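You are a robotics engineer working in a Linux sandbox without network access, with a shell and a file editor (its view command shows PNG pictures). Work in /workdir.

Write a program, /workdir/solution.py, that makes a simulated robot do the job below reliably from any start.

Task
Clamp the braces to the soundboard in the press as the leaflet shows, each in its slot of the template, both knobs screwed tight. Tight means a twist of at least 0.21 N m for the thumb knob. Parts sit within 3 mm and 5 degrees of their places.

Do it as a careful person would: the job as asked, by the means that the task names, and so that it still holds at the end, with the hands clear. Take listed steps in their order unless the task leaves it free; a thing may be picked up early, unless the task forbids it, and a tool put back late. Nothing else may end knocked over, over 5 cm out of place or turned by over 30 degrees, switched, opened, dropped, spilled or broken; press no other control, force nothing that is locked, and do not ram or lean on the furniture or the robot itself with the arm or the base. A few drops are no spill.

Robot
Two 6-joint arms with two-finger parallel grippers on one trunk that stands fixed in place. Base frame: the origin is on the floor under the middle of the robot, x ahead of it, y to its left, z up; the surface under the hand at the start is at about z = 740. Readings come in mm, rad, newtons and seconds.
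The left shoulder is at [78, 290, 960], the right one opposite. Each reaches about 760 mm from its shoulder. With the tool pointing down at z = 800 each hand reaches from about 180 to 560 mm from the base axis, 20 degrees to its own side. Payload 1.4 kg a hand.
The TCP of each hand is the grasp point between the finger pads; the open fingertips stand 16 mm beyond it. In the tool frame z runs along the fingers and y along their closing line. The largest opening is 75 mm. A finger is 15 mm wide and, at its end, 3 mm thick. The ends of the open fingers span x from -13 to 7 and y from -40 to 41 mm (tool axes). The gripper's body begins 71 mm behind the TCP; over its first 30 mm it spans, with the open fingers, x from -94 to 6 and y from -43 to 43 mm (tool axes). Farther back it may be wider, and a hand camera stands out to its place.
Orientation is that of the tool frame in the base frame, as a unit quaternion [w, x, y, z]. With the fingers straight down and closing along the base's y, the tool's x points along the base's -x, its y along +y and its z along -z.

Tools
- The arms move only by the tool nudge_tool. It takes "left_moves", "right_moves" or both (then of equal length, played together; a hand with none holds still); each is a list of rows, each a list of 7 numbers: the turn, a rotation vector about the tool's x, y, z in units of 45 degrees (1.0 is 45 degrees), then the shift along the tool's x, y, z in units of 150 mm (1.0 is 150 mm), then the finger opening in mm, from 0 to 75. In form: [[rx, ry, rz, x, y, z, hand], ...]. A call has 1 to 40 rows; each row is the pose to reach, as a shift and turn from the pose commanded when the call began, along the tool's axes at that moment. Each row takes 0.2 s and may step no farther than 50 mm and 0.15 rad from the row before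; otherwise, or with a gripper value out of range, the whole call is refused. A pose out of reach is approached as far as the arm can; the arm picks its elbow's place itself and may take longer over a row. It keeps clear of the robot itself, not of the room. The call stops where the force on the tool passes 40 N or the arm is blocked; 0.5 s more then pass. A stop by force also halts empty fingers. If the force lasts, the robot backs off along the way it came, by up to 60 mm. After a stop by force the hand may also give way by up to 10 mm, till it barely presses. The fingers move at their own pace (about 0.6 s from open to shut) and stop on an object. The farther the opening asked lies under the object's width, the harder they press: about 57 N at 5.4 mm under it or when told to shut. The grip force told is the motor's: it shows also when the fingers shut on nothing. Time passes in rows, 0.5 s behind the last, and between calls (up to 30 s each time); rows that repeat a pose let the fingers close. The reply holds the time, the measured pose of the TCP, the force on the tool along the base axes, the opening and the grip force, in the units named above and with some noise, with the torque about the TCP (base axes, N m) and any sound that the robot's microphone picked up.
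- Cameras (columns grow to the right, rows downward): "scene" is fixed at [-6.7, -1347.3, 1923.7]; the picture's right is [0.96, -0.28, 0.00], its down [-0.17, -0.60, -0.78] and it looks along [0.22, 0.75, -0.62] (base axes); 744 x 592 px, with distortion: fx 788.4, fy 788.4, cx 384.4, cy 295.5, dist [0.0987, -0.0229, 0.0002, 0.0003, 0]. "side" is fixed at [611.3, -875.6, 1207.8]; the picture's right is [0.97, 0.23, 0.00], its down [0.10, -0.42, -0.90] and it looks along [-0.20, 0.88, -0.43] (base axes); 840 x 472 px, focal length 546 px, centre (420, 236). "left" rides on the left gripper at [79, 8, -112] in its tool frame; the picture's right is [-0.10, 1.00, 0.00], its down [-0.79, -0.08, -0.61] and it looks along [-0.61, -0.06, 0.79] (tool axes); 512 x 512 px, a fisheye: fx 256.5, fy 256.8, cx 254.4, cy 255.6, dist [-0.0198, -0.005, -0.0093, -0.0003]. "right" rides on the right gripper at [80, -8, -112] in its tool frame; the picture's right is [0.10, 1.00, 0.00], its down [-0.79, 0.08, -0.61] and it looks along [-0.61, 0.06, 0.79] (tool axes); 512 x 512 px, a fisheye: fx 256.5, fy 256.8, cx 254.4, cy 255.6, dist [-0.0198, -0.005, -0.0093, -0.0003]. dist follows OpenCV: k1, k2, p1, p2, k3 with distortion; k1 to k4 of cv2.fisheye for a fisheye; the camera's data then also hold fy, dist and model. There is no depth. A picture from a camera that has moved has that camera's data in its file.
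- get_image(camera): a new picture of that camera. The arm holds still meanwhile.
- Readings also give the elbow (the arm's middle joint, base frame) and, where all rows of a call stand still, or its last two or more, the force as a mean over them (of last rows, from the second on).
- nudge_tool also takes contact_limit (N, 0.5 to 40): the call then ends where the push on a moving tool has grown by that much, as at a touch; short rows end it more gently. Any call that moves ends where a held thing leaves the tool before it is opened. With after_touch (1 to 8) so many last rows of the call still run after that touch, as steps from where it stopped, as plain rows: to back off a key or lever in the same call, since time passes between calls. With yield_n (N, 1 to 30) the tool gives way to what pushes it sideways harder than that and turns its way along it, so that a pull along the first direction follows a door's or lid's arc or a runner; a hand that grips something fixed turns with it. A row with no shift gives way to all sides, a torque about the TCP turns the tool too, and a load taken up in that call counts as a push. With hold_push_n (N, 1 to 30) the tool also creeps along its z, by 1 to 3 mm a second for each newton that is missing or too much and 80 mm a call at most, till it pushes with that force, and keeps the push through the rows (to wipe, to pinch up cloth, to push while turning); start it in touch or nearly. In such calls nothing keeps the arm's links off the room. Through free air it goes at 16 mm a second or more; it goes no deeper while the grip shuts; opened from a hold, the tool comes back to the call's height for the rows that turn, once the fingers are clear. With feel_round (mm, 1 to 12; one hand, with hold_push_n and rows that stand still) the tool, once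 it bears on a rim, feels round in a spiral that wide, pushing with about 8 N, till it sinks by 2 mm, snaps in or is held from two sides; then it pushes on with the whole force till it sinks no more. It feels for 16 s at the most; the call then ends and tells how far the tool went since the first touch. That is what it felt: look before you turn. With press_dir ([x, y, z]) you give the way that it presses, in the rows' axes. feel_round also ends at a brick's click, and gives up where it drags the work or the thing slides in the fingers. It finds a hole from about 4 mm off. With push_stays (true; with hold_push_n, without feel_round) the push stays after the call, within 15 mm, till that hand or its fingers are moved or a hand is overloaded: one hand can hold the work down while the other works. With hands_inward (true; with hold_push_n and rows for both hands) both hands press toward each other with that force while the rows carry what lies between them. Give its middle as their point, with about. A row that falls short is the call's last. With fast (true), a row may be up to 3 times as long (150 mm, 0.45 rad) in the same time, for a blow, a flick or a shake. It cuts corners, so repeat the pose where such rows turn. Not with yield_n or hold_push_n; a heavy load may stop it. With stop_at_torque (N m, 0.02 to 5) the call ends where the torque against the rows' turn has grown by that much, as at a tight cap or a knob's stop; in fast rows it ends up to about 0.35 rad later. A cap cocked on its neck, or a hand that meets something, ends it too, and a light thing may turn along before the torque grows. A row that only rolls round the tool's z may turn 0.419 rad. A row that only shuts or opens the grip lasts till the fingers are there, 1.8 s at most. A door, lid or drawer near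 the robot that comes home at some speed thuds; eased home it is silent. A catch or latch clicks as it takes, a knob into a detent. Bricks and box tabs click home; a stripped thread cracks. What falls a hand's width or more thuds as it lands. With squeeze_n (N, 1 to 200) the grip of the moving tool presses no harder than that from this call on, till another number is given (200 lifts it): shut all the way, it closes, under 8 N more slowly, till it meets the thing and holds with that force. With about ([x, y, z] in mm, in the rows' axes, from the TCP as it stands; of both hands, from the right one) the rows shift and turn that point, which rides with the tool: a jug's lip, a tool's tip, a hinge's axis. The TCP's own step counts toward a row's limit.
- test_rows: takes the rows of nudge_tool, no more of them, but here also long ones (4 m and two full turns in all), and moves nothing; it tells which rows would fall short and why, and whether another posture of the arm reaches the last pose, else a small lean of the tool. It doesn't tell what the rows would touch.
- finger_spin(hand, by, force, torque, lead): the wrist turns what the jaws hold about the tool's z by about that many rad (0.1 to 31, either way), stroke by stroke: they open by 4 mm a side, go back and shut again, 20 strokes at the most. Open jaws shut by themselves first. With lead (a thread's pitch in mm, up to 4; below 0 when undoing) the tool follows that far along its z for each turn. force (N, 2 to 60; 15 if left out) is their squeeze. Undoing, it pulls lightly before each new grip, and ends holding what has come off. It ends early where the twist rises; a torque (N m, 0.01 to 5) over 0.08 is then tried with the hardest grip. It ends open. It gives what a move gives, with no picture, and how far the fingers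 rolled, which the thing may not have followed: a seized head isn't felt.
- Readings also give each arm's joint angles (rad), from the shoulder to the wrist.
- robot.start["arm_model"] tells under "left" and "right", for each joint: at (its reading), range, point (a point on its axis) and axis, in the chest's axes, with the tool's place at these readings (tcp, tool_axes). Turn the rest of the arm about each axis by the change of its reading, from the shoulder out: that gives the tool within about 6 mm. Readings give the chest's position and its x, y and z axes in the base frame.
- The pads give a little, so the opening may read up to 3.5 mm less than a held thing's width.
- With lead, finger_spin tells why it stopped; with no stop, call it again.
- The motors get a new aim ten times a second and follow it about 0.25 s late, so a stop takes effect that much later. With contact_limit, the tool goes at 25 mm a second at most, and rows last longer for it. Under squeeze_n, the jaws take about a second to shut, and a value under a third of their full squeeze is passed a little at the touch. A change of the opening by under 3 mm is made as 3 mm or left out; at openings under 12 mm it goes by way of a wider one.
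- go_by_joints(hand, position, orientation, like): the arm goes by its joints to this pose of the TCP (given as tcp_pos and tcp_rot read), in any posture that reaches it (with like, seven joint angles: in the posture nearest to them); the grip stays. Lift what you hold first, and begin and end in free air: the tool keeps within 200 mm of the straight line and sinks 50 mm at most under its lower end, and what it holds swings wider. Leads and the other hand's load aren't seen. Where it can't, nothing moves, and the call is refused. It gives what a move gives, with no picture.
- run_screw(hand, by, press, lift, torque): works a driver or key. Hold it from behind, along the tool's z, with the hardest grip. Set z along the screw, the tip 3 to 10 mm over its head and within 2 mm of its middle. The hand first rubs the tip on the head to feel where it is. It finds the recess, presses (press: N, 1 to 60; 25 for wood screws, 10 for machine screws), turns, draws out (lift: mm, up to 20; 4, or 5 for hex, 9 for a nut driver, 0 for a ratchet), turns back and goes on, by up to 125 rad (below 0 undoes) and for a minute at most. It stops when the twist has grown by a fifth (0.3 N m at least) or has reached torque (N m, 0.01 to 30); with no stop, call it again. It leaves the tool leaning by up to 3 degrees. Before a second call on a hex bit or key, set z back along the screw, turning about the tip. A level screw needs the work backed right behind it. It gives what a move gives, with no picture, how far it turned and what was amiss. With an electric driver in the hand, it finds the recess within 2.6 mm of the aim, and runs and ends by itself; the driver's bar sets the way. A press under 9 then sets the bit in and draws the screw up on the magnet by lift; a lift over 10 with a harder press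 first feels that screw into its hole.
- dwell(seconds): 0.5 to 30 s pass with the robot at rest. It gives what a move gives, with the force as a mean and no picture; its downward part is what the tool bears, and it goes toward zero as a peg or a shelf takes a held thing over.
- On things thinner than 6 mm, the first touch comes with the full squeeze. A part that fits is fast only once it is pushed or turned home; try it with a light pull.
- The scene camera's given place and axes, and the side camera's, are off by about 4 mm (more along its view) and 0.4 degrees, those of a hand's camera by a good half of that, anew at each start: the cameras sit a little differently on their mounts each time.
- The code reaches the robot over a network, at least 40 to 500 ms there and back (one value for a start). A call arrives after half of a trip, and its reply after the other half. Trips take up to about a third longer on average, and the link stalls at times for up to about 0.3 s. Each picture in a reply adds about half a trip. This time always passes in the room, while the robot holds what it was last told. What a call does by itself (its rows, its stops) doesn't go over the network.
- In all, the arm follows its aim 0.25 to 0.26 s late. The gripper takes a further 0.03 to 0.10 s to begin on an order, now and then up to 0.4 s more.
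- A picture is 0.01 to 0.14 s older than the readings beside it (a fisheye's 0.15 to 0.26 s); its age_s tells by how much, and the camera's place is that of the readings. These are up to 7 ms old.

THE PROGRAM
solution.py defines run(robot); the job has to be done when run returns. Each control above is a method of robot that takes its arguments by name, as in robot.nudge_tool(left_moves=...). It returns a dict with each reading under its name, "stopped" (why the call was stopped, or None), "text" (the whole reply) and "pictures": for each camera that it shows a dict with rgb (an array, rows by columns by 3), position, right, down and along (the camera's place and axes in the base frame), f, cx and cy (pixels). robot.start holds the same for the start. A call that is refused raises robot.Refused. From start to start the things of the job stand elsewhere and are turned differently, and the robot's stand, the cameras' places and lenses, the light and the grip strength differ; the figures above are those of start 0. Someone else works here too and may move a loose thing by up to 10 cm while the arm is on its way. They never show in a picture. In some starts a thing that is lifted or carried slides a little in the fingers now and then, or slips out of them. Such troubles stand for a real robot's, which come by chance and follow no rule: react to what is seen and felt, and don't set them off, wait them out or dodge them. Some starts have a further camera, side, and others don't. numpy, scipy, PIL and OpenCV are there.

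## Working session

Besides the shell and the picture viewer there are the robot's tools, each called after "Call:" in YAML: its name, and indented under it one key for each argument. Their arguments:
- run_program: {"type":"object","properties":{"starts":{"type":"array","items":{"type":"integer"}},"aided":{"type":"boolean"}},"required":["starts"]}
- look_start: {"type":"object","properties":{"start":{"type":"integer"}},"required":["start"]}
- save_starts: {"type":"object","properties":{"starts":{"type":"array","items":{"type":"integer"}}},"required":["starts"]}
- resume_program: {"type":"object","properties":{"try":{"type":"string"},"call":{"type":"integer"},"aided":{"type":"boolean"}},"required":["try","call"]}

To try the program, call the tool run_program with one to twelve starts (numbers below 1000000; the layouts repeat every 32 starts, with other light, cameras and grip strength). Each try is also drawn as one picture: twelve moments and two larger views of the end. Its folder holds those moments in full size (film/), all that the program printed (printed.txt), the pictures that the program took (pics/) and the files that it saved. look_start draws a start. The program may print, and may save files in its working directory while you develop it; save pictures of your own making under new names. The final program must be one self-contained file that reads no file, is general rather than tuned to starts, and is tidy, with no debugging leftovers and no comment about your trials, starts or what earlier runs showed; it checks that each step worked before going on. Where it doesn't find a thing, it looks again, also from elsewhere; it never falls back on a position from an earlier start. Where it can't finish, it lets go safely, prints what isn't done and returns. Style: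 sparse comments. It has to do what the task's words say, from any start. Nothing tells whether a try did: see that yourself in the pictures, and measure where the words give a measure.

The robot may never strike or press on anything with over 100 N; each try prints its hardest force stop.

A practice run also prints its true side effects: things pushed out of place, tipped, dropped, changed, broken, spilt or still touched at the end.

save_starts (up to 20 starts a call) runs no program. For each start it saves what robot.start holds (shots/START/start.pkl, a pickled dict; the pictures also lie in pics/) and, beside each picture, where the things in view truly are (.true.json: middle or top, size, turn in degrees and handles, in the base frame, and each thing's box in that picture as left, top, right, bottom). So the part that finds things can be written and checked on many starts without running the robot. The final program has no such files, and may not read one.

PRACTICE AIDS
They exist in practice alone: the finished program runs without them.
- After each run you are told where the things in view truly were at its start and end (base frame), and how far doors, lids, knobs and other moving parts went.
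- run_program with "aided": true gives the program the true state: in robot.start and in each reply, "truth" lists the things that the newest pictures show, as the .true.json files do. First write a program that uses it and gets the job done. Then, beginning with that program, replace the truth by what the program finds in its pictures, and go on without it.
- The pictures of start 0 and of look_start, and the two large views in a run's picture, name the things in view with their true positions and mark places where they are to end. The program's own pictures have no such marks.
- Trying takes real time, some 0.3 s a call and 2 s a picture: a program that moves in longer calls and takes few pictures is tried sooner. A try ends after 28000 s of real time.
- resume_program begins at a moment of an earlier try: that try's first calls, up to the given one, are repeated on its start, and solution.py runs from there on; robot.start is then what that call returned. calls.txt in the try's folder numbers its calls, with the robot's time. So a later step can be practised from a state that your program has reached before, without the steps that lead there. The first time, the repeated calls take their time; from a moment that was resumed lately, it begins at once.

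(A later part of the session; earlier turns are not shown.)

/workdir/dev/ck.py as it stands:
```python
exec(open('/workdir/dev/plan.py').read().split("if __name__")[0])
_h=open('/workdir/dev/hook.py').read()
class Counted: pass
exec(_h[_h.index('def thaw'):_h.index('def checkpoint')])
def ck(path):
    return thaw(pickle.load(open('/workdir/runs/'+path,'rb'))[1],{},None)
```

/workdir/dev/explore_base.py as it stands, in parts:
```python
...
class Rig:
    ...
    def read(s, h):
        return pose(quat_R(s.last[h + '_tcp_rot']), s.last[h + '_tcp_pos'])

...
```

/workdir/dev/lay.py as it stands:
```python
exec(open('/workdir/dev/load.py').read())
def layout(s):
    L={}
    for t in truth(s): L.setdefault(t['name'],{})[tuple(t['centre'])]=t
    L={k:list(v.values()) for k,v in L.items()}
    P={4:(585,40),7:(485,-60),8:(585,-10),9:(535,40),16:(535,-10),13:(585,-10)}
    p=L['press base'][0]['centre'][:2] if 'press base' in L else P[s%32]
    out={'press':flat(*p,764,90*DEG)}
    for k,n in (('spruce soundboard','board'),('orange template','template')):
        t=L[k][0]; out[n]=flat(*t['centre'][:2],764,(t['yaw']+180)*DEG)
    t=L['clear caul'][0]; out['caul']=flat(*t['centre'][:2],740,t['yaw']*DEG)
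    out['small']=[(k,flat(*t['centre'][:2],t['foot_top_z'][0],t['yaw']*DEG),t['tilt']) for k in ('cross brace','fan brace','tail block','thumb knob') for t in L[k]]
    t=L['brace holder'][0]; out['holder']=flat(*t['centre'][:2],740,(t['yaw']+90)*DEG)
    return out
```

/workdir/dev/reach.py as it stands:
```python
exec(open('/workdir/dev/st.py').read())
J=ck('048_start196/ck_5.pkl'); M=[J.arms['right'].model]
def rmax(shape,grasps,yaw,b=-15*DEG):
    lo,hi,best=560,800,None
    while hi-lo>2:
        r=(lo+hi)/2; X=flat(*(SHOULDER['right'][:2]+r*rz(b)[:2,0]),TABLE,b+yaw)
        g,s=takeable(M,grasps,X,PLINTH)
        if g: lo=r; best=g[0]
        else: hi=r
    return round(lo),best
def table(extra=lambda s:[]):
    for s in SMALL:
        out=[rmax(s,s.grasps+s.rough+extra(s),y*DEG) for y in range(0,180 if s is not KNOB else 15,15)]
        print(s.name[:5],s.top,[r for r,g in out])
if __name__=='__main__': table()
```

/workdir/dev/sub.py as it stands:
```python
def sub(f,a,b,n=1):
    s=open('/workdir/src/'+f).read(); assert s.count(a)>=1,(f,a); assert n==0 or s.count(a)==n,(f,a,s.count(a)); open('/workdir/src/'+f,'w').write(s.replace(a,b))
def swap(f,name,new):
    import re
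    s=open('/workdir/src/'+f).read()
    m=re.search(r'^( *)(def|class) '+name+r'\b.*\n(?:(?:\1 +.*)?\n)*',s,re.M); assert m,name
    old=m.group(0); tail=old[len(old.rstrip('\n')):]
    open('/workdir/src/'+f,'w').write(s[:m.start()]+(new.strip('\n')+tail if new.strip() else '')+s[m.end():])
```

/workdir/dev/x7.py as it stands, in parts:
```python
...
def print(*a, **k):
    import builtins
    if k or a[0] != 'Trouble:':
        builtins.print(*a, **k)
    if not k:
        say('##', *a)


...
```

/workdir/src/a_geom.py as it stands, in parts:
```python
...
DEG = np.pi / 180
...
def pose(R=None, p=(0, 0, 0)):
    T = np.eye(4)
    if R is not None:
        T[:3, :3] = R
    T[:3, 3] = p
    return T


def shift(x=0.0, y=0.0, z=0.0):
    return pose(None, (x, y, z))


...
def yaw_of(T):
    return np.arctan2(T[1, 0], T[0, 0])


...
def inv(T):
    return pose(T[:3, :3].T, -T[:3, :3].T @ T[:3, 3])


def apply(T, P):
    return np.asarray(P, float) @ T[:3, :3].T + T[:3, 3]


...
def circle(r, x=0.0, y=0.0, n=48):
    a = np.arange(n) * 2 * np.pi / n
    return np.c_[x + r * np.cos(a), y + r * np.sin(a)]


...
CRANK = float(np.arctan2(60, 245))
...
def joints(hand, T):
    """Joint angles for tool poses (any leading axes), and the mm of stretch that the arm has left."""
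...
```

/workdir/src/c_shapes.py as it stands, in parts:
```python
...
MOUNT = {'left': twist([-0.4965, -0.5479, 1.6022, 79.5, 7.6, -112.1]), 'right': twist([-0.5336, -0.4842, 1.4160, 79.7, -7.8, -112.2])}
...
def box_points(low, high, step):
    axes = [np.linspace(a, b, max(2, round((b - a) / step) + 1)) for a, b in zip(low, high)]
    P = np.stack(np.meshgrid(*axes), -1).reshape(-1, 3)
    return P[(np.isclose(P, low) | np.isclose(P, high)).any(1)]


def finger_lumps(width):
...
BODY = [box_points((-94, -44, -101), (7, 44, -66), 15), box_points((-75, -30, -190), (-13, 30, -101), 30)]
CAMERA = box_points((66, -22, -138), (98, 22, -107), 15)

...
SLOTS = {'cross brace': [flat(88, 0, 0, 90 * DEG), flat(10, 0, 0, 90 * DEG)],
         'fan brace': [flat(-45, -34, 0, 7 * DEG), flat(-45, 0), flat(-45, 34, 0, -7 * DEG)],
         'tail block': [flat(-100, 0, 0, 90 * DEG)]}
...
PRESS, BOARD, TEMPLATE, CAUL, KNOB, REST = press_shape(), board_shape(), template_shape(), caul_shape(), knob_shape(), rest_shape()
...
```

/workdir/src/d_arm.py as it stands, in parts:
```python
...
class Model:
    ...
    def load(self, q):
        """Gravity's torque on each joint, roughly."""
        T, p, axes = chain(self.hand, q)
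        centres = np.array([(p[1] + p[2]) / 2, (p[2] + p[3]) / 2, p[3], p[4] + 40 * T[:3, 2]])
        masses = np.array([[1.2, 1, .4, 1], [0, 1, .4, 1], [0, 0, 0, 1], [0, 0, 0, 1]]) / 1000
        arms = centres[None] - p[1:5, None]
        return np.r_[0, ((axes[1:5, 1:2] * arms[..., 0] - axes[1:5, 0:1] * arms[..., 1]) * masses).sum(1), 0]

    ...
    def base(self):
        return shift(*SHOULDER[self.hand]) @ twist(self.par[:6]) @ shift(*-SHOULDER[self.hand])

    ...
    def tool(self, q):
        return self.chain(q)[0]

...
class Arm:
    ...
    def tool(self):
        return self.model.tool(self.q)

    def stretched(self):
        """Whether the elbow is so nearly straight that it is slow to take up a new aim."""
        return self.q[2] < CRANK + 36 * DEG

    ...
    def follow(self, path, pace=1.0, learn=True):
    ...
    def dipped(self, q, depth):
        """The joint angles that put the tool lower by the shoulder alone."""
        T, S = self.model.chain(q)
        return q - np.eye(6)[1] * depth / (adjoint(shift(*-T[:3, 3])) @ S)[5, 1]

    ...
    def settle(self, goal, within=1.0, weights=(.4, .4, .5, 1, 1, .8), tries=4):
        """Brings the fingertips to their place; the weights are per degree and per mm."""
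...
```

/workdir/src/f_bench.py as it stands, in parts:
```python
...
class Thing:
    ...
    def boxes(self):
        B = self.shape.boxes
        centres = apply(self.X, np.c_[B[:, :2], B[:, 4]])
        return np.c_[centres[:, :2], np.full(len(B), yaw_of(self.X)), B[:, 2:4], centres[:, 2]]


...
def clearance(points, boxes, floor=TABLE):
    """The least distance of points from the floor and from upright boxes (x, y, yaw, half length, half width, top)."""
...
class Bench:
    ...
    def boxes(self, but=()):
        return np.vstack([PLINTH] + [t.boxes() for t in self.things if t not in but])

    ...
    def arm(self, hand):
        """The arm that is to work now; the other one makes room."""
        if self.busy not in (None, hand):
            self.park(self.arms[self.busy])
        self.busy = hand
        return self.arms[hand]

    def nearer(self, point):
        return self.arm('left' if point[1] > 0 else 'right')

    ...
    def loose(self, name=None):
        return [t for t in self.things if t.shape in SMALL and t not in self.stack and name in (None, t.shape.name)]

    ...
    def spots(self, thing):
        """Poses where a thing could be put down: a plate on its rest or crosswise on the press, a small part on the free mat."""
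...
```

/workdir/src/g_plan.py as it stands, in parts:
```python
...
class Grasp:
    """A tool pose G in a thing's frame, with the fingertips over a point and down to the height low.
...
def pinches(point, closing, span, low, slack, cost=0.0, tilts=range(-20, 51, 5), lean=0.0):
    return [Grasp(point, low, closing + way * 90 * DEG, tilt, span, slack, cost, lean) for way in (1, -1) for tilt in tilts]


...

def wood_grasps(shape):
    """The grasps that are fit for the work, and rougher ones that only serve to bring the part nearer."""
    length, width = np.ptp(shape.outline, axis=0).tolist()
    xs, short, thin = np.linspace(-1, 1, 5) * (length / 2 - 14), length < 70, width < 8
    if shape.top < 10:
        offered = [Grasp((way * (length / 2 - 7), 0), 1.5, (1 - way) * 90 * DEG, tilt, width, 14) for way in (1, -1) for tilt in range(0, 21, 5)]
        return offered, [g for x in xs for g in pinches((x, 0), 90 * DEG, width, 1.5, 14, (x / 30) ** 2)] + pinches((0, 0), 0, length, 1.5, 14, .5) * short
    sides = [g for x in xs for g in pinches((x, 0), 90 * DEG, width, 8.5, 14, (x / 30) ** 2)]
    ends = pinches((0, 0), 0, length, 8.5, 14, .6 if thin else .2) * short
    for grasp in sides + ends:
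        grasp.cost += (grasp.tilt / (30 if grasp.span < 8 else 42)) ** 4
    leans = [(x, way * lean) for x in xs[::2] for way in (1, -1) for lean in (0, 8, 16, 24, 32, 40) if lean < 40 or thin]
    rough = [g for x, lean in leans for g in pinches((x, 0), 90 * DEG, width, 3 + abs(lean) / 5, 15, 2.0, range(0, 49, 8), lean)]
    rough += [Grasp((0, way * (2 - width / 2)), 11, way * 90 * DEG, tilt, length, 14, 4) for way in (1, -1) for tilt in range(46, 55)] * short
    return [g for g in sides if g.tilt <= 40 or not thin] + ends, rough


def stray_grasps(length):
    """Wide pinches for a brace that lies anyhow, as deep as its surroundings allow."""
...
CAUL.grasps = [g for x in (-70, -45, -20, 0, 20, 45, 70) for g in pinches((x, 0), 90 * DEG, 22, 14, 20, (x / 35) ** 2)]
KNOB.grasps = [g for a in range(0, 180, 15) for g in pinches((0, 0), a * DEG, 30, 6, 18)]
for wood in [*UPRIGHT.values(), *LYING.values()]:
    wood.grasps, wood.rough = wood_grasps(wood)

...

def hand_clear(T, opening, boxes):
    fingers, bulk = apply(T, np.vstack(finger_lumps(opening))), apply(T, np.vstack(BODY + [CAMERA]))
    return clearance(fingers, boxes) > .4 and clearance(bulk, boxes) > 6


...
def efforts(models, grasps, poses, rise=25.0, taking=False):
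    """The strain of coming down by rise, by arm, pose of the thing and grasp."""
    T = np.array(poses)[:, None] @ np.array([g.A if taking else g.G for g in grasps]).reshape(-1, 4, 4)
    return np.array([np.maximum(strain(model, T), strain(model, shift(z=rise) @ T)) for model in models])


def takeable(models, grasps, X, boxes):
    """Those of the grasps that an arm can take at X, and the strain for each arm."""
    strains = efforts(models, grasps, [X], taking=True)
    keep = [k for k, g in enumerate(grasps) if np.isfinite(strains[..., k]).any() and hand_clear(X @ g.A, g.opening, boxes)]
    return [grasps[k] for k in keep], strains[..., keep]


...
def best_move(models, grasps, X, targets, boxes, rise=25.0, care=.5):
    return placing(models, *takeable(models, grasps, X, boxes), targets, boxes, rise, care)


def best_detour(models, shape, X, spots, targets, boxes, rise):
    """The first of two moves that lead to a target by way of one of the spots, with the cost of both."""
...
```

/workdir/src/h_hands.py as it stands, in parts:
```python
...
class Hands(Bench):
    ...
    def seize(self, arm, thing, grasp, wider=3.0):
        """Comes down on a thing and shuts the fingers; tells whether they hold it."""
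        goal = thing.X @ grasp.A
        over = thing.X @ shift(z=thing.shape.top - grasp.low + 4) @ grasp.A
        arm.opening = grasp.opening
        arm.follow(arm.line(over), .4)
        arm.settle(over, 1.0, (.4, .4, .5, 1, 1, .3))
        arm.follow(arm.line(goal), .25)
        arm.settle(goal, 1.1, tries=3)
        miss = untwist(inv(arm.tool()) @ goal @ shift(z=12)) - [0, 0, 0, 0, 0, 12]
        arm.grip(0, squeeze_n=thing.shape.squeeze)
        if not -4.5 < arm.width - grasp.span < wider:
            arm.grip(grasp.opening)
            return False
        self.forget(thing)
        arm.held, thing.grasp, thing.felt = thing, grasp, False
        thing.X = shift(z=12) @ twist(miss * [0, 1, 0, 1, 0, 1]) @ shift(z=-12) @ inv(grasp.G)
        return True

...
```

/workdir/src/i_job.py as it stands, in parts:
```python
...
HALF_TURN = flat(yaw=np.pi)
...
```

```bash
cd /workdir && cat > /tmp/c.py <<'E'
exec(open('/workdir/dev/st.py').read())
J=ck('048_start196/ck_10.pkl')
t=J.loose('tail block')[0]; print(t.X[:3,3], yaw_of(t.X)/DEG)
R,get=load('048_start196')
for i in (116,117,118):
    m=R['pics'][i]
    for f in m['fits']:
        if f['share']>.5 and f['top']>15: X=m['T']@f['C']; print(i,f['E'],X[:3,3].round(1),round(yaw_of(X)/DEG),round(f['share'],2))
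m=R['pics'][117]; X=m['T']@m['fits'][-1]['C']
for c in R['calls']:
    if 442<=c[7]<=448:
        T=inv(X)@c[8]; print(c[7],apply(T,[2,0,14]).round(1),apply(T,[[7,0,16],[-3,0,16]]).round(1).ravel(),np.arccos(-T[2,2])/DEG)
templ=J.plates[TEMPLATE]; slot=SLOTS['tail block'][0]
targets=[templ.X@slot,templ.X@slot@HALF_TURN]
t.X=X
b=J.boxes([t])
print(best_move(J.models,t.shape.grasps,t.X,targets,b,20,1.))
mv=best_detour(J.models,t.shape,t.X,J.spots(t),targets,b,20); g=mv.grasp
print(mv.cost,g.tilt,g.low,apply(g.G,[2,0,14]),g.span)
gs,st=takeable(J.models,t.shape.grasps+t.shape.rough,t.X,b)
for g,s in zip(gs,st[1,0]): print(g.tilt,g.low,apply(g.G,[2,0,14]).round(1),g.span,round(g.cost,1),round(s,1))
E
python3 /tmp/c.py
```

```text
[ 755.58 -244.51  740.03] 87.82190362282432
116 212 [ 754.7 -250.4  739.8] 92 0.79
117 212 [ 753.9 -243.6  740.5] 94 0.86
442 [ 0.1  8.2 20.7] [ 0.1 10.  15.6  0.1  3.5 23.2] 49.425353964553054
443 [ 0.4  6.  25.8] [ 0.4  7.6 20.7  0.5  1.2 28.4] 50.24170473783845
444 [ 1.6  6.7 17. ] [ 1.6  8.4 11.9  1.6  1.9 19.6] 50.09240080415936
445 [ 1.2  3.1 23.3] [ 1.1  4.7 18.2  1.2 -1.6 25.9] 50.79983643743894
446 [ 0.5  1.3 28.1] [ 0.5  2.9 23.   0.5 -3.4 30.8] 51.08890512499555
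447 [-0.6  6.5 15.9] [-0.7  8.2 10.8 -0.6  1.7 18.4] 49.678772569876315
448 [-0.1  6.  16.3] [-0.1  7.7 11.2 -0.1  1.3 18.8] 49.80514418294508
<__main__.Move object at 0x7fdae06f2120>
6.209739644025233 50 11 [ 0.    6.   16.12] 40.0
50 8.5 [ 0.   0.  13.6] 40.0 3.9 6.0
48 11 [ 0.   6.  16.1] 40.0 5.6 7.3
49 11 [ 0.   6.  16.1] 40.0 5.7 4.6
50 11 [ 0.   6.  16.1] 40.0 5.7 3.2
```

```bash
cd /workdir && cat > /tmp/e.py <<'E'
exec(open('dev/sub.py').read())
swap('g_plan.py','wood_grasps','''def wood_grasps(shape):
    """The grasps that are fit for the work, and rougher ones that only serve to bring the part nearer."""
    length, width = np.ptp(shape.outline, axis=0).tolist()
    xs, short, thin, lying = np.linspace(-1, 1, 5) * (length / 2 - 14), length < 70, width < 8, shape.top < 10
    leans = [lean for lean in range(-48, 49, 8) if abs(lean) + 6 < np.arctan2(shape.top, width) / DEG]
    rough = [g for x, lean in itertools.product((0, length / 2 - 8, 8 - length / 2), leans)
             for g in pinches((x, 0), 90 * DEG, width, 3 - 1.5 * lying + abs(lean) / 5, 15 - 5 * lying, 2 + (x / 50) ** 2, range(0, 49, 8), lean)]
    if lying:
        offered = [Grasp((way * (length / 2 - 7), 0), 1.5, (1 - way) * 90 * DEG, tilt, width, 14) for way in (1, -1) for tilt in range(0, 21, 5)]
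        level = [g for x in xs for g in pinches((x, 0), 90 * DEG, width, 1.5, 14, (x / 30) ** 2)]
        return offered, rough + level + pinches((0, 0), 0, length, 1.5, 14, .5) * short
    sides = [g for x in xs for g in pinches((x, 0), 90 * DEG, width, 8.5, 14, (x / 30) ** 2)]
    ends = pinches((0, 0), 0, length, 8.5, 14, .6 if thin else .2) * short
    for grasp in sides + ends:
        grasp.cost += (grasp.tilt / (30 if grasp.span < 8 else 42)) ** 4
    rough += [Grasp((0, way * (3 - width / 2)), low, way * 90 * DEG, tilt, length, 14, low) for way in (1, -1) for low in (3, 7) for tilt in range(44, 55)] * short
    return [g for g in sides if g.tilt <= 40 or not thin] + ends, rough
''')
sub('h_hands.py','''        arm.settle(goal, 1.1, tries=3)
        miss =''','''        arm.settle(goal, 1.1, tries=3)
        for extra in (0, 1, 2.5, 4) * arm.stretched():  # at full stretch the height is easier to mend by the shoulder alone
            high = (arm.tool() @ shift(z=12))[2, 3] - (goal @ shift(z=12))[2, 3]
            if high > 2:
                arm.follow([arm.dipped(arm.q, high + extra)], .2, False)
        miss =''')
sub('d_arm.py','return self.q[2] < CRANK + 36 * DEG','return bool(self.q[2] < CRANK + 36 * DEG)')
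E
python3 /tmp/e.py; python3 dev/reach.py; python3 /tmp/c.py | tail -22
```

```text
knob 17 [699]
cross 16 [729, 753, 774, 776, 761, 740, 725, 738, 761, 776, 774, 753]
fan b 16 [718, 744, 764, 768, 757, 738, 725, 738, 757, 768, 764, 744]
tail  16 [704, 718, 723, 714, 691, 708, 714, 708, 691, 714, 723, 718]
cross 9 [729, 736, 731, 708, 672, 622, 601, 622, 672, 708, 729, 736]
fan b 7 [718, 725, 721, 702, 676, 693, 699, 693, 676, 702, 721, 725]
[ 755.58 -244.51  740.03] 87.82190362282432
116 212 [ 754.7 -250.4  739.8] 92 0.79
117 212 [ 753.9 -243.6  740.5] 94 0.86
442 [ 0.1  8.2 20.7] [ 0.1 10.  15.6  0.1  3.5 23.2] 49.425353964553054
443 [ 0.4  6.  25.8] [ 0.4  7.6 20.7  0.5  1.2 28.4] 50.24170473783845
444 [ 1.6  6.7 17. ] [ 1.6  8.4 11.9  1.6  1.9 19.6] 50.09240080415936
445 [ 1.2  3.1 23.3] [ 1.1  4.7 18.2  1.2 -1.6 25.9] 50.79983643743894
446 [ 0.5  1.3 28.1] [ 0.5  2.9 23.   0.5 -3.4 30.8] 51.08890512499555
447 [-0.6  6.5 15.9] [-0.7  8.2 10.8 -0.6  1.7 18.4] 49.678772569876315
448 [-0.1  6.  16.3] [-0.1  7.7 11.2 -0.1  1.3 18.8] 49.80514418294508
<__main__.Move object at 0x7f0bbf156120>
6.742974222289076 50 8.5 [ 0.    0.   13.62] 40.0
50 8.5 [ 0.   0.  13.6] 40.0 3.9 6.0
48 7 [ 0.   5.  12.1] 40.0 8.6 8.2
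```

```bash
cd /workdir && cat >> /tmp/c.py <<'E'
print(b.round(1))
for g in t.shape.rough[-44:]:
    T=X@g.A
    if T[0,2]>0: print(g.tilt,g.low,round(clearance(apply(T,np.vstack(BODY+[CAMERA])),b),1),round(clearance(apply(T,np.vstack(BODY+[CAMERA])),b[:3]),1),efforts(J.models,[g],[X],taking=True)[1].round(1).ravel(), joints('right',inv(J.models[1].base())@T)[1].round(1))
E
python3 /tmp/c.py | tail -45
```

```text
 [ 590.4  191.6    1.6    7.    21.   782. ]
 [ 589.2  -93.3    1.6    4.     4.   809. ]
 [ 589.1 -116.3    1.6    7.    21.   782. ]
 [ 572.1 -221.2   -0.     8.    40.   764. ]
 [ 424.1 -220.6   -0.     8.    40.   764. ]
 [ 498.1 -220.9   -0.    70.    15.   750. ]
 [ 631.   327.3    0.1    8.    40.   764. ]
 [ 483.3  317.3    0.1    8.    40.   764. ]
 [ 557.1  322.3    0.1   70.    15.   750. ]
 [ 395.1   32.5    1.6  117.    50.   750. ]
 [ 395.1   32.5    1.6  160.    17.   750. ]
 [ 395.1   32.5    1.6   86.    11.   774. ]
 [ 589.8   37.7    1.6  120.    85.   766. ]
 [ 589.8   37.7    1.6  144.    14.   766. ]
 [ 589.8   37.7    1.6  112.    60.   773. ]
 [ 589.8   37.7    1.6  144.    15.   773. ]
 [ 407.   514.4    1.4   14.    14.   757.5]
 [ 535.8  462.9   -2.4   14.    14.   757.5]
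 [ 590.1  125.7    3.1   44.     4.5  782. ]
 [ 589.8   47.7    3.1   44.     4.5  782. ]
 [ 623.6   -7.5    1.7   34.     3.5  782. ]
 [ 589.6   -7.3    1.6   34.     3.5  782. ]
 [ 555.6   -7.2   -1.7   34.     3.5  782. ]]
44 3 15.4 28.6 [inf] -10.8
45 3 13.5 26.0 [inf] -7.1
46 3 10.6 23.4 [inf] -3.4
47 3 7.8 20.7 [inf] 0.2
48 3 5.0 18.0 [8.] 3.8
49 3 2.4 15.4 [5.] 7.3
50 3 1.5 12.7 [3.4] 10.7
51 3 1.3 10.1 [2.5] 14.1
52 3 1.1 7.4 [2.] 17.3
53 3 -0.6 4.7 [1.6] 20.6
54 3 -3.7 2.0 [1.3] 23.7
44 7 17.1 32.6 [inf] -10.9
45 7 15.6 30.0 [inf] -7.1
46 7 14.5 27.4 [inf] -3.4
47 7 11.6 24.7 [inf] 0.2
48 7 8.8 22.0 [8.2] 3.8
49 7 5.9 19.4 [5.1] 7.3
50 7 3.2 16.7 [3.4] 10.8
51 7 1.3 14.1 [2.5] 14.2
52 7 1.1 11.4 [1.9] 17.5
53 7 1.0 8.7 [1.6] 20.7
54 7 0.3 6.0 [1.3] 23.9
```

View /workdir/runs/048_start196/film.png

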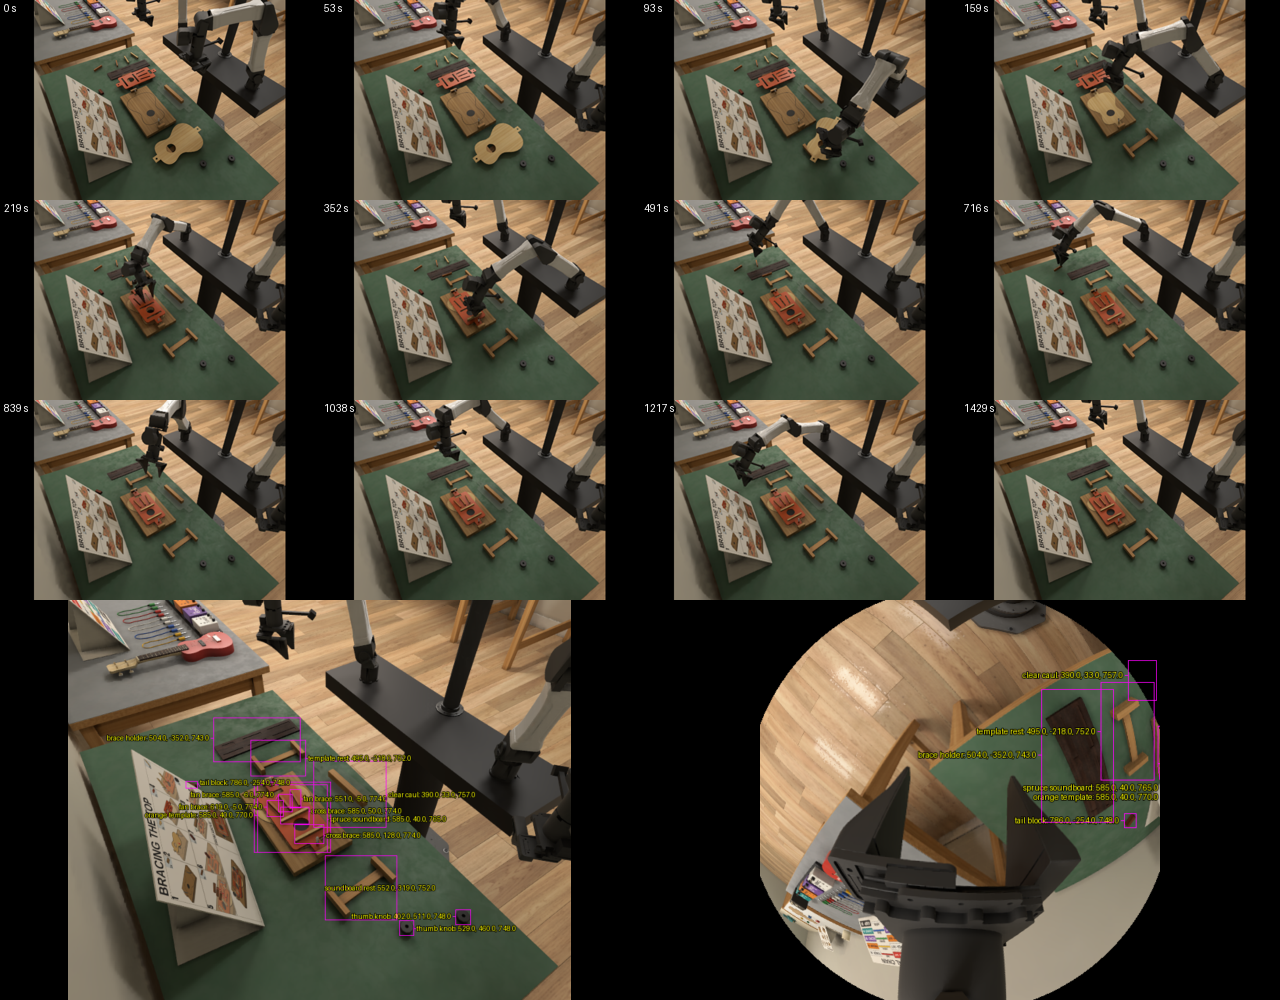

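```bash
cd /workdir && for d in runs/*_start4 runs/*_start36 runs/*_start100 runs/*_start132; do [ -f $d/log.txt ] && grep -HE "took.*tail|missed the tail|tail.*reached" $d/log.txt | head -3 | cut -c1-170; done; echo; grep -hE "took.*(fan|tail).*tilt (4[6-9]|5[0-9])" runs/04[0-8]_*/log.txt | cut -c1-150 | head -40; grep -c "missed" runs/04[5-8]_*/log.txt | grep -v ":0"
```

```text
runs/031_start4/log.txt:[2162s c1055 p230] ## Trouble: the tail block cannot be reached
runs/031_start4/log.txt:[2176s c1064 p233] ## Trouble: the tail block cannot be reached
runs/031_start4/log.txt:[2188s c1071 p235] ## Trouble: the tail block cannot be reached
runs/037_start100/log.txt:[1055s c507 p127] ## Trouble: the tail block cannot be reached
runs/037_start100/log.txt:[1072s c516 p130] ## Trouble: the tail block cannot be reached
runs/037_start100/log.txt:[1088s c525 p133] ## Trouble: the tail block cannot be reached
runs/040_start132/log.txt:[727s c368 p96] ## Trouble: the tail block cannot be reached
runs/040_start132/log.txt:[817s c416 p115] took @740,-246 lean 0 tail block right tilt 50 [ 0.    6.   16.12] span 40.0 width 38.9 calls 9
runs/040_start132/log.txt:[849s c433 p117] took @348,-271 lean 0 tail block right tilt 30 [ 6.    0.   12.73] span 16.0 width 14.8 calls 10

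[641s c325 p87] took @660,-490 lean 8 fan brace right tilt 48 [20.    0.    9.65] span 7.0 width 6.0 calls 7
[817s c416 p115] took @740,-246 lean 0 tail block right tilt 50 [ 0.    6.   16.12] span 40.0 width 38.9 calls 9
[480s c256 p66] took @434,-440 lean 0 fan brace right tilt 50 [ 0.    0.   13.62] span 68.0 width 66.8 calls 10
[670s c355 p92] took @732,-459 lean 24 fan brace right tilt 48 [20.    0.   12.85] span 7.0 width 5.9 calls 10
[572s c288 p85] took @674,-337 lean 0 fan brace right tilt 48 [20.    0.    8.05] span 7.0 width 6.1 calls 8
[700s c421 p119] took @722,-460 lean 16 fan brace right tilt 48 [20.    0.   11.25] span 7.0 width 5.9 calls 9
[1447s c922 p360] took @673,-337 lean 0 fan brace right tilt 48 [20.    0.    8.05] span 7.0 width 5.9 calls 8
[2867s c1683 p620] took @642,-478 lean 8 tail block right tilt 48 [6.   0.   9.65] span 16.0 width 14.8 calls 9
[2924s c1714 p630] took @685,-498 lean 0 tail block right tilt 50 [ 0.    0.   13.62] span 40.0 width 38.9 calls 11
[1465s c854 p339] took @715,-416 lean 0 fan brace right tilt 50 [ 0.    0.   13.62] span 68.0 width 67.0 calls 10
[1573s c912 p356] took @613,-544 lean 0 fan brace right tilt 48 [20.    0.    8.05] span 7.0 width 6.0 calls 8
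[997s c551 p163] took @732,-237 lean 24 fan brace right tilt 48 [-20.     0.    12.85] span 7.0 width 5.7 calls 10
[1375s c751 p219] took @639,-476 lean 8 tail block right tilt 48 [6.   0.   9.65] span 16.0 width 15.0 calls 8
[1090s c592 p166] took @717,-417 lean 0 fan brace right tilt 50 [ 0.    0.   13.62] span 68.0 width 67.0 calls 11
[1131s c614 p171] took @718,-409 lean 0 fan brace right tilt 50 [ 0.    0.   13.62] span 68.0 width 67.0 calls 11
[1189s c645 p180] took @616,-544 lean 0 fan brace right tilt 48 [20.    0.    8.05] span 7.0 width 6.1 calls 8
[841s c476 p121] took @720,-461 lean 16 fan brace right tilt 48 [20.    0.   11.25] span 7.0 width 5.9 calls 9
[728s c395 p106] took @659,-489 lean 8 fan brace right tilt 48 [20.    0.    9.65] span 7.0 width 5.9 calls 11
[568s c320 p96] took @703,-417 lean 8 fan brace right tilt 48 [20.    0.    9.65] span 7.0 width 5.9 calls 9
[695s c381 p109] took @687,-244 lean 8 fan brace right tilt 48 [-20.     0.     9.65] span 7.0 width 5.9 calls 11
[593s c290 p77] took @431,-439 lean 0 fan brace right tilt 50 [ 0.    0.   13.62] span 68.0 width 66.9 calls 9
[830s c390 p99] took @729,-460 lean 24 fan brace right tilt 48 [20.    0.   12.85] span 7.0 width 5.8 calls 10
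[589s c300 p84] took @715,-415 lean 0 fan brace right tilt 50 [ 0.    0.   13.62] span 68.0 width 67.0 calls 13
runs/047_start13/log.txt:1
runs/048_start193/log.txt:1
runs/048_start196/log.txt:2
runs/048_start203/log.txt:1
runs/048_start217/log.txt:1
```

```bash
cd /workdir && cat > /tmp/d.py <<'E'
exec(open('/workdir/dev/st.py').read())
S=pickle.load(open('/workdir/shots/0/start.pkl','rb'))
out=[]
for cam in ('side','scene'):
    if cam not in S['pictures']: continue
    d=S['pictures'][cam]; Rm=np.array([d['right'],d['down'],d['along']]); 
    def proj(P):
        X=(P-np.array(d['position']))@Rm.T; u=X[:,:2]/X[:,2:]
        if d.get('dist') is not None and len(d['dist']): r=(u**2).sum(1,keepdims=True); u=u*(1+d['dist'][0]*r+d['dist'][1]*r*r)
        return u*d['f']+[d['cx'],d['cy']]
    w,x,y,z=S['right_tcp_rot']; T=pose(Rotation.from_quat([x,y,z,w]).as_matrix(),S['right_tcp_pos'])
    k=6; im=cv2.resize(np.array(d['rgb']),None,fx=k,fy=k,interpolation=cv2.INTER_CUBIC)
    im=np.clip(im*1.5,0,255).astype(np.uint8)
    for P,c in ((CAMERA,(255,0,0)),(np.vstack(BODY),(0,255,0)),(np.vstack(finger_lumps(75)),(0,255,255))):
        for uv in proj(apply(T,P)): cv2.circle(im,tuple(((uv+.5)*k).astype(int)),2,c,-1)
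    c=((proj(apply(T,[[0,0,-90]]))[0])*k).astype(int); im=np.pad(im,((600,600),(600,600),(0,0)))
    out.append(im[c[1]+100:c[1]+1100,c[0]+100:c[0]+1100])
cv2.imwrite('/tmp/v.png',np.hstack(out)[...,::-1])
E
python3 /tmp/d.py
```

```text
(no output)
```

View /tmp/v.png

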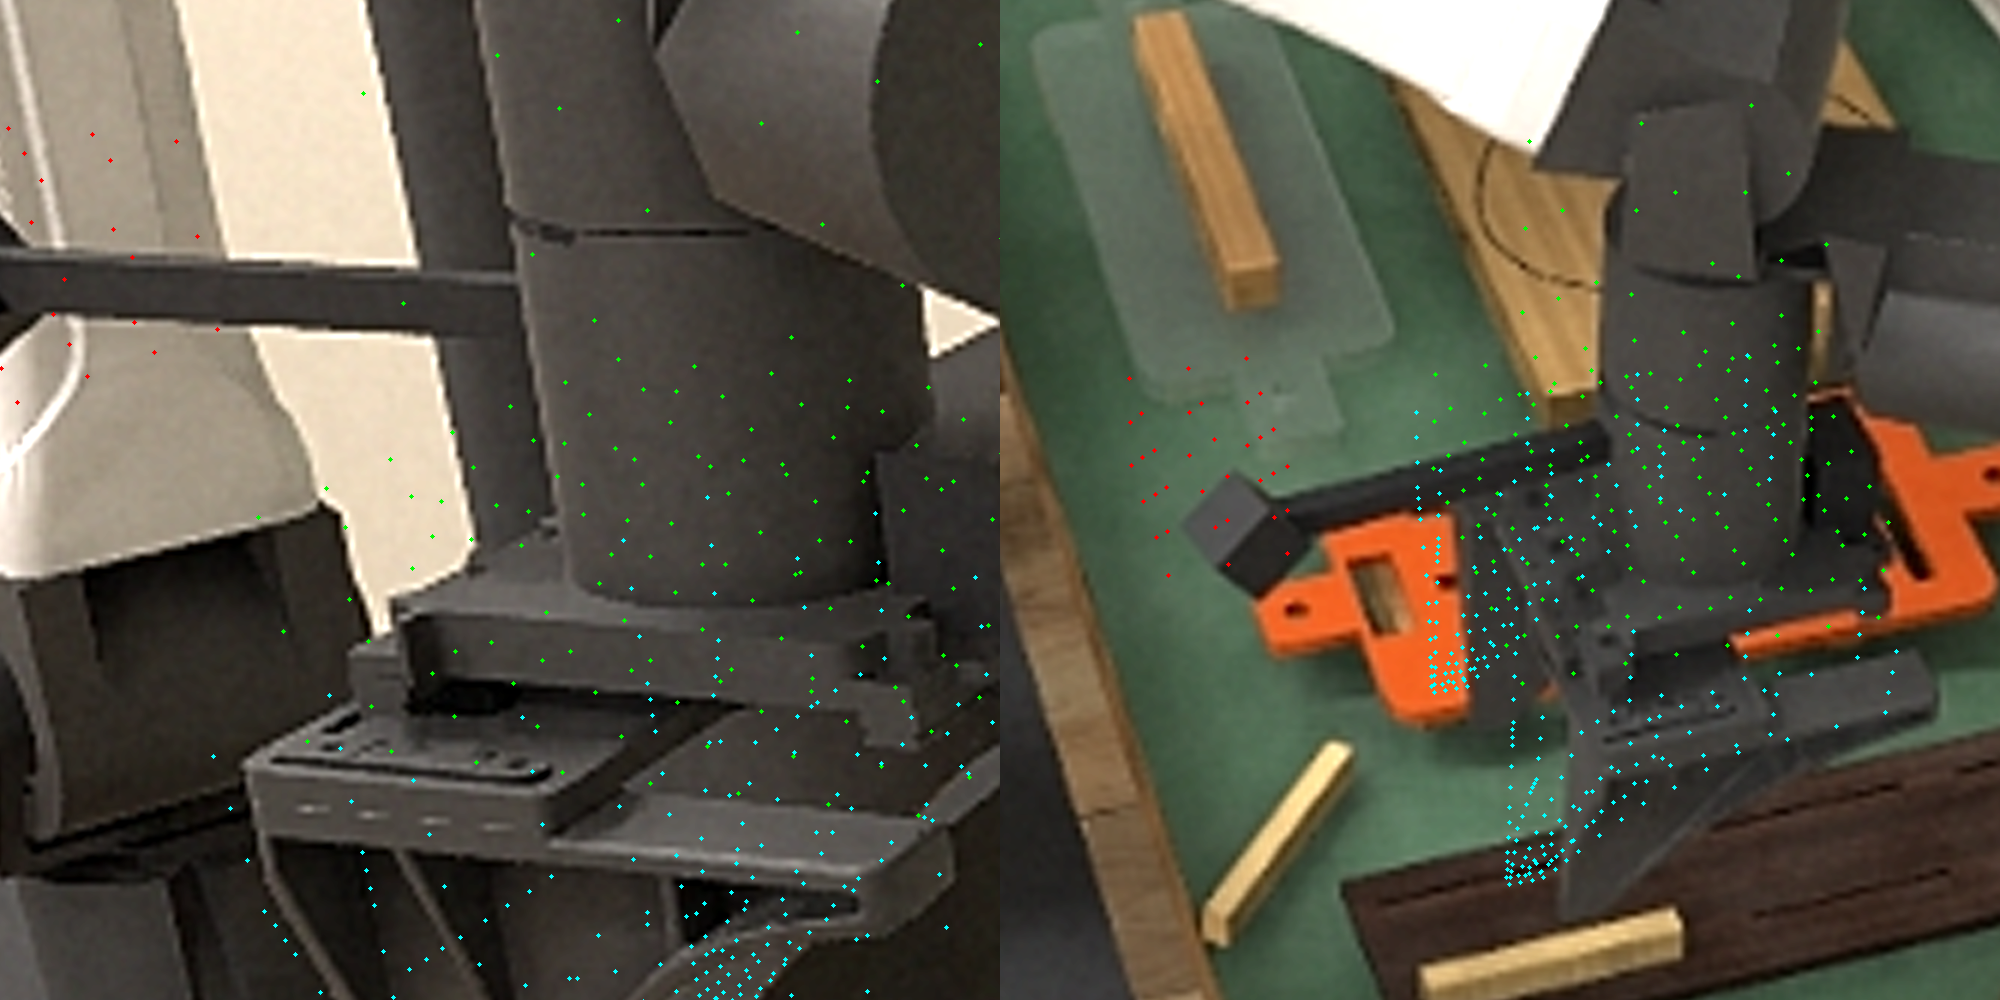

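```bash
cd /workdir && cat > /tmp/d.py <<'E'
exec(open('/workdir/dev/st.py').read())
out=[]
for s in (0,1,2,3,4,5,6,7,8,9):
  S=pickle.load(open(f'/workdir/shots/{s}/start.pkl','rb'))
  for cam in ('side',):
    if cam not in S['pictures']: continue
    d=S['pictures'][cam]; Rm=np.array([d['right'],d['down'],d['along']]); 
    def proj(P):
        X=(P-np.array(d['position']))@Rm.T; u=X[:,:2]/X[:,2:]
        if d.get('dist') is not None and len(d['dist']): r=(u**2).sum(1,keepdims=True); u=u*(1+d['dist'][0]*r+d['dist'][1]*r*r)
        return u*d['f']+[d['cx'],d['cy']]
    w,x,y,z=S['right_tcp_rot']; T=pose(Rotation.from_quat([x,y,z,w]).as_matrix(),S['right_tcp_pos'])
    k=4; im=cv2.resize(np.array(d['rgb']),None,fx=k,fy=k,interpolation=cv2.INTER_CUBIC)
    im=np.clip(im*1.7,0,255).astype(np.uint8)
    cube=apply(MOUNT['right'],np.array(list(itertools.product((-10,10),(-10,10),(-20,0)))))
    for P,c in ((cube,(255,0,0)),(np.array([[7,37.5*a,z] for a in (1,-1) for z in (16,-20)]+[[7,44*a,-71] for a in (1,-1)]),(0,255,255))):
        for uv in proj(apply(T,P)): cv2.circle(im,tuple(((uv+.5)*k).astype(int)),3,c,-1)
    c=((proj(apply(T,[[30,0,-65]]))[0])*k).astype(int); im=np.pad(im,((600,600),(600,600),(0,0)))
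    out.append(im[c[1]+200:c[1]+1000,c[0]+250:c[0]+900])
print(len(out))
cv2.imwrite('/tmp/v.png',np.hstack(out[:3])[...,::-1])
E
python3 /tmp/d.py
```

```text
10
```

View /tmp/v.png

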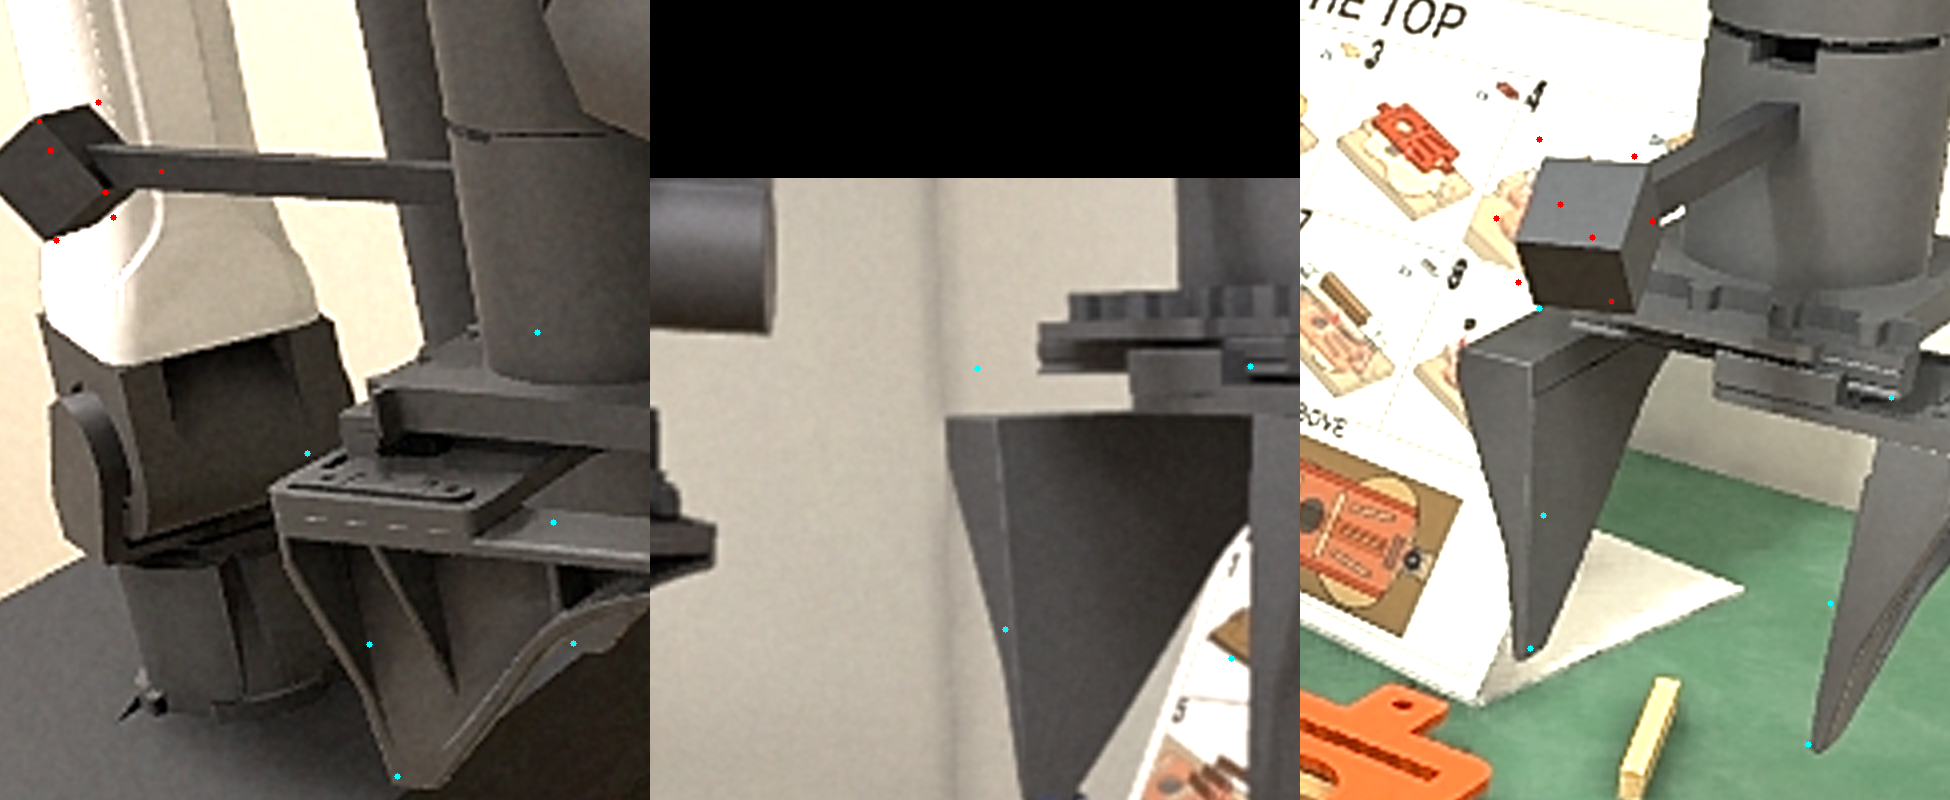

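```bash
cd /workdir && cat > /tmp/e.py <<'E'
exec(open('dev/sub.py').read())
sub('c_shapes.py',"CAMERA = box_points((66, -22, -138), (98, 22, -107), 15)","CAMERA = np.vstack([apply(mount, box_points((-10, -10, -22), (10, 10, 0), 11)) for mount in MOUNT.values()])") if "CAMERA = box" in open('src/c_shapes.py').read() else sub('b_vision.py',"CAMERA = box_points((66, -22, -138), (98, 22, -107), 15)","CAMERA = np.vstack([apply(mount, box_points((-10, -10, -22), (10, 10, 0), 11)) for mount in MOUNT.values()])")
swap('g_plan.py','hand_clear','''def hand_clear(T, opening, boxes, camera_gap=12):
    parts = (np.vstack(finger_lumps(opening)), .4), (np.vstack(BODY), 6), (CAMERA, camera_gap)
    return all(clearance(apply(T, points), boxes) > gap for points, gap in parts)
''')
sub('g_plan.py','hand_clear(X @ g.A, g.opening, boxes)','hand_clear(X @ g.A, g.opening, boxes, 5)')
sub('g_plan.py',"2 + (x / 50) ** 2, range(0, 49, 8), lean)]","2 + (x / 50) ** 2, (0, 15, 30, 40, 48, 52), lean)]")
sub('g_plan.py',"for low in (3, 7) for tilt in range(44, 55)]","for low in (4, 7) for tilt in range(44, 55)]")
sub('g_plan.py',"for g in pinches((0, 0), a * DEG, 30, 6, 18)]\n","for g in pinches((0, 0), a * DEG, 30, 6, 18)]\nKNOB.rough = [g for a in range(0, 180, 10) for g in pinches((0, 0), a * DEG, 30, 8, 18, 2, (52, 54))]\n")
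E
python3 /tmp/e.py; python3 dev/reach.py; python3 /tmp/c.py | grep -A14 "Move object"
```

```text
knob 17 [712]
cross 16 [742, 764, 779, 779, 761, 740, 725, 740, 761, 779, 781, 764]
fan b 16 [731, 755, 772, 772, 757, 738, 725, 738, 757, 772, 772, 755]
tail  16 [718, 731, 732, 721, 695, 710, 718, 710, 693, 719, 732, 731]
cross 9 [742, 748, 740, 718, 676, 622, 601, 622, 674, 716, 740, 748]
fan b 7 [731, 738, 732, 710, 676, 693, 699, 693, 676, 710, 731, 738]
<__main__.Move object at 0x7fb846b52120>
6.742974222289076 50 8.5 [ 0.    0.   13.62] 40.0
50 8.5 [ 0.   0.  13.6] 40.0 3.9 6.0
48 7 [ 0.   5.  12.1] 40.0 8.6 8.2
[[   0.     0.     0.   183.   438.   890. ]
 [  60.   300.     0.    75.    75.  1050. ]
 [  60.  -300.     0.    75.    75.  1050. ]
 [ 589.8   37.7    1.6  164.    92.   764. ]
 [ 590.3  168.6    1.6    4.     4.   809. ]
 [ 590.4  191.6    1.6    7.    21.   782. ]
 [ 589.2  -93.3    1.6    4.     4.   809. ]
 [ 589.1 -116.3    1.6    7.    21.   782. ]
 [ 572.1 -221.2   -0.     8.    40.   764. ]
 [ 424.1 -220.6   -0.     8.    40.   764. ]
 [ 498.1 -220.9   -0.    70.    15.   750. ]
```

```bash
cd /workdir && python3 /tmp/c.py | tail -22; cat dev/plan.py | head -20
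```

```text
44 4 14.9 35.6 [inf] -10.9
45 4 12.0 33.1 [inf] -7.1
46 4 9.1 30.6 [inf] -3.4
47 4 6.1 28.0 [inf] 0.2
48 4 3.2 25.5 [8.] 3.8
49 4 0.3 23.0 [5.] 7.3
50 4 -0.3 20.4 [3.4] 10.7
51 4 -0.5 17.9 [2.5] 14.1
52 4 -0.6 15.3 [2.] 17.4
53 4 -0.9 12.5 [1.6] 20.6
54 4 -1.1 9.6 [1.3] 23.8
44 7 17.9 38.6 [inf] -10.9
45 7 15.0 36.1 [inf] -7.1
46 7 12.0 33.6 [inf] -3.4
47 7 9.1 31.0 [inf] 0.2
48 7 6.2 28.5 [8.2] 3.8
49 7 3.3 26.0 [5.1] 7.3
50 7 0.3 23.4 [3.4] 10.8
51 7 -0.5 20.9 [2.5] 14.2
52 7 -0.6 18.3 [1.9] 17.5
53 7 -0.7 15.5 [1.6] 20.7
54 7 -1.1 12.6 [1.3] 23.9
exec(open('/workdir/dev/lay.py').read())
import sys
def bench(s):
    L=layout(s); b=object.__new__(Job); b.models=[Model('left'),Model('right')]
    b.press=Thing(PRESS,L['press']); b.stack=[]; b.mat=np.zeros((len(MAP_Y),len(MAP_X)),bool)
    b.plates={BOARD:Thing(BOARD,L['board']),TEMPLATE:Thing(TEMPLATE,L['template']),CAUL:Thing(CAUL,L['caul'])}
    b.rests={k:Thing(REST,levelled(b.plates[k].X,TABLE)) for k in (BOARD,TEMPLATE)}
    b.things=[b.press,*b.plates.values(),*b.rests.values()]
    return b,L
def tell(m):
    if not m: return 'NONE'
    g=m.grasp; p=apply(g.G,[2,0,14])
    return f'{m.cost:.1f}{m.hand[0].upper()}({p[0]:.0f},{p[1]:.0f})t{g.tilt}'
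def plan(b,thing,targets,rise):
    out=[]
    for stops in range(4):
        boxes=b.boxes([thing])
        move=direct=best_move(b.models,thing.shape.grasps,thing.X,targets,boxes,rise,1.0)
        if not direct or direct.cost>3+2*stops:
            spots=b.spots(thing)
```

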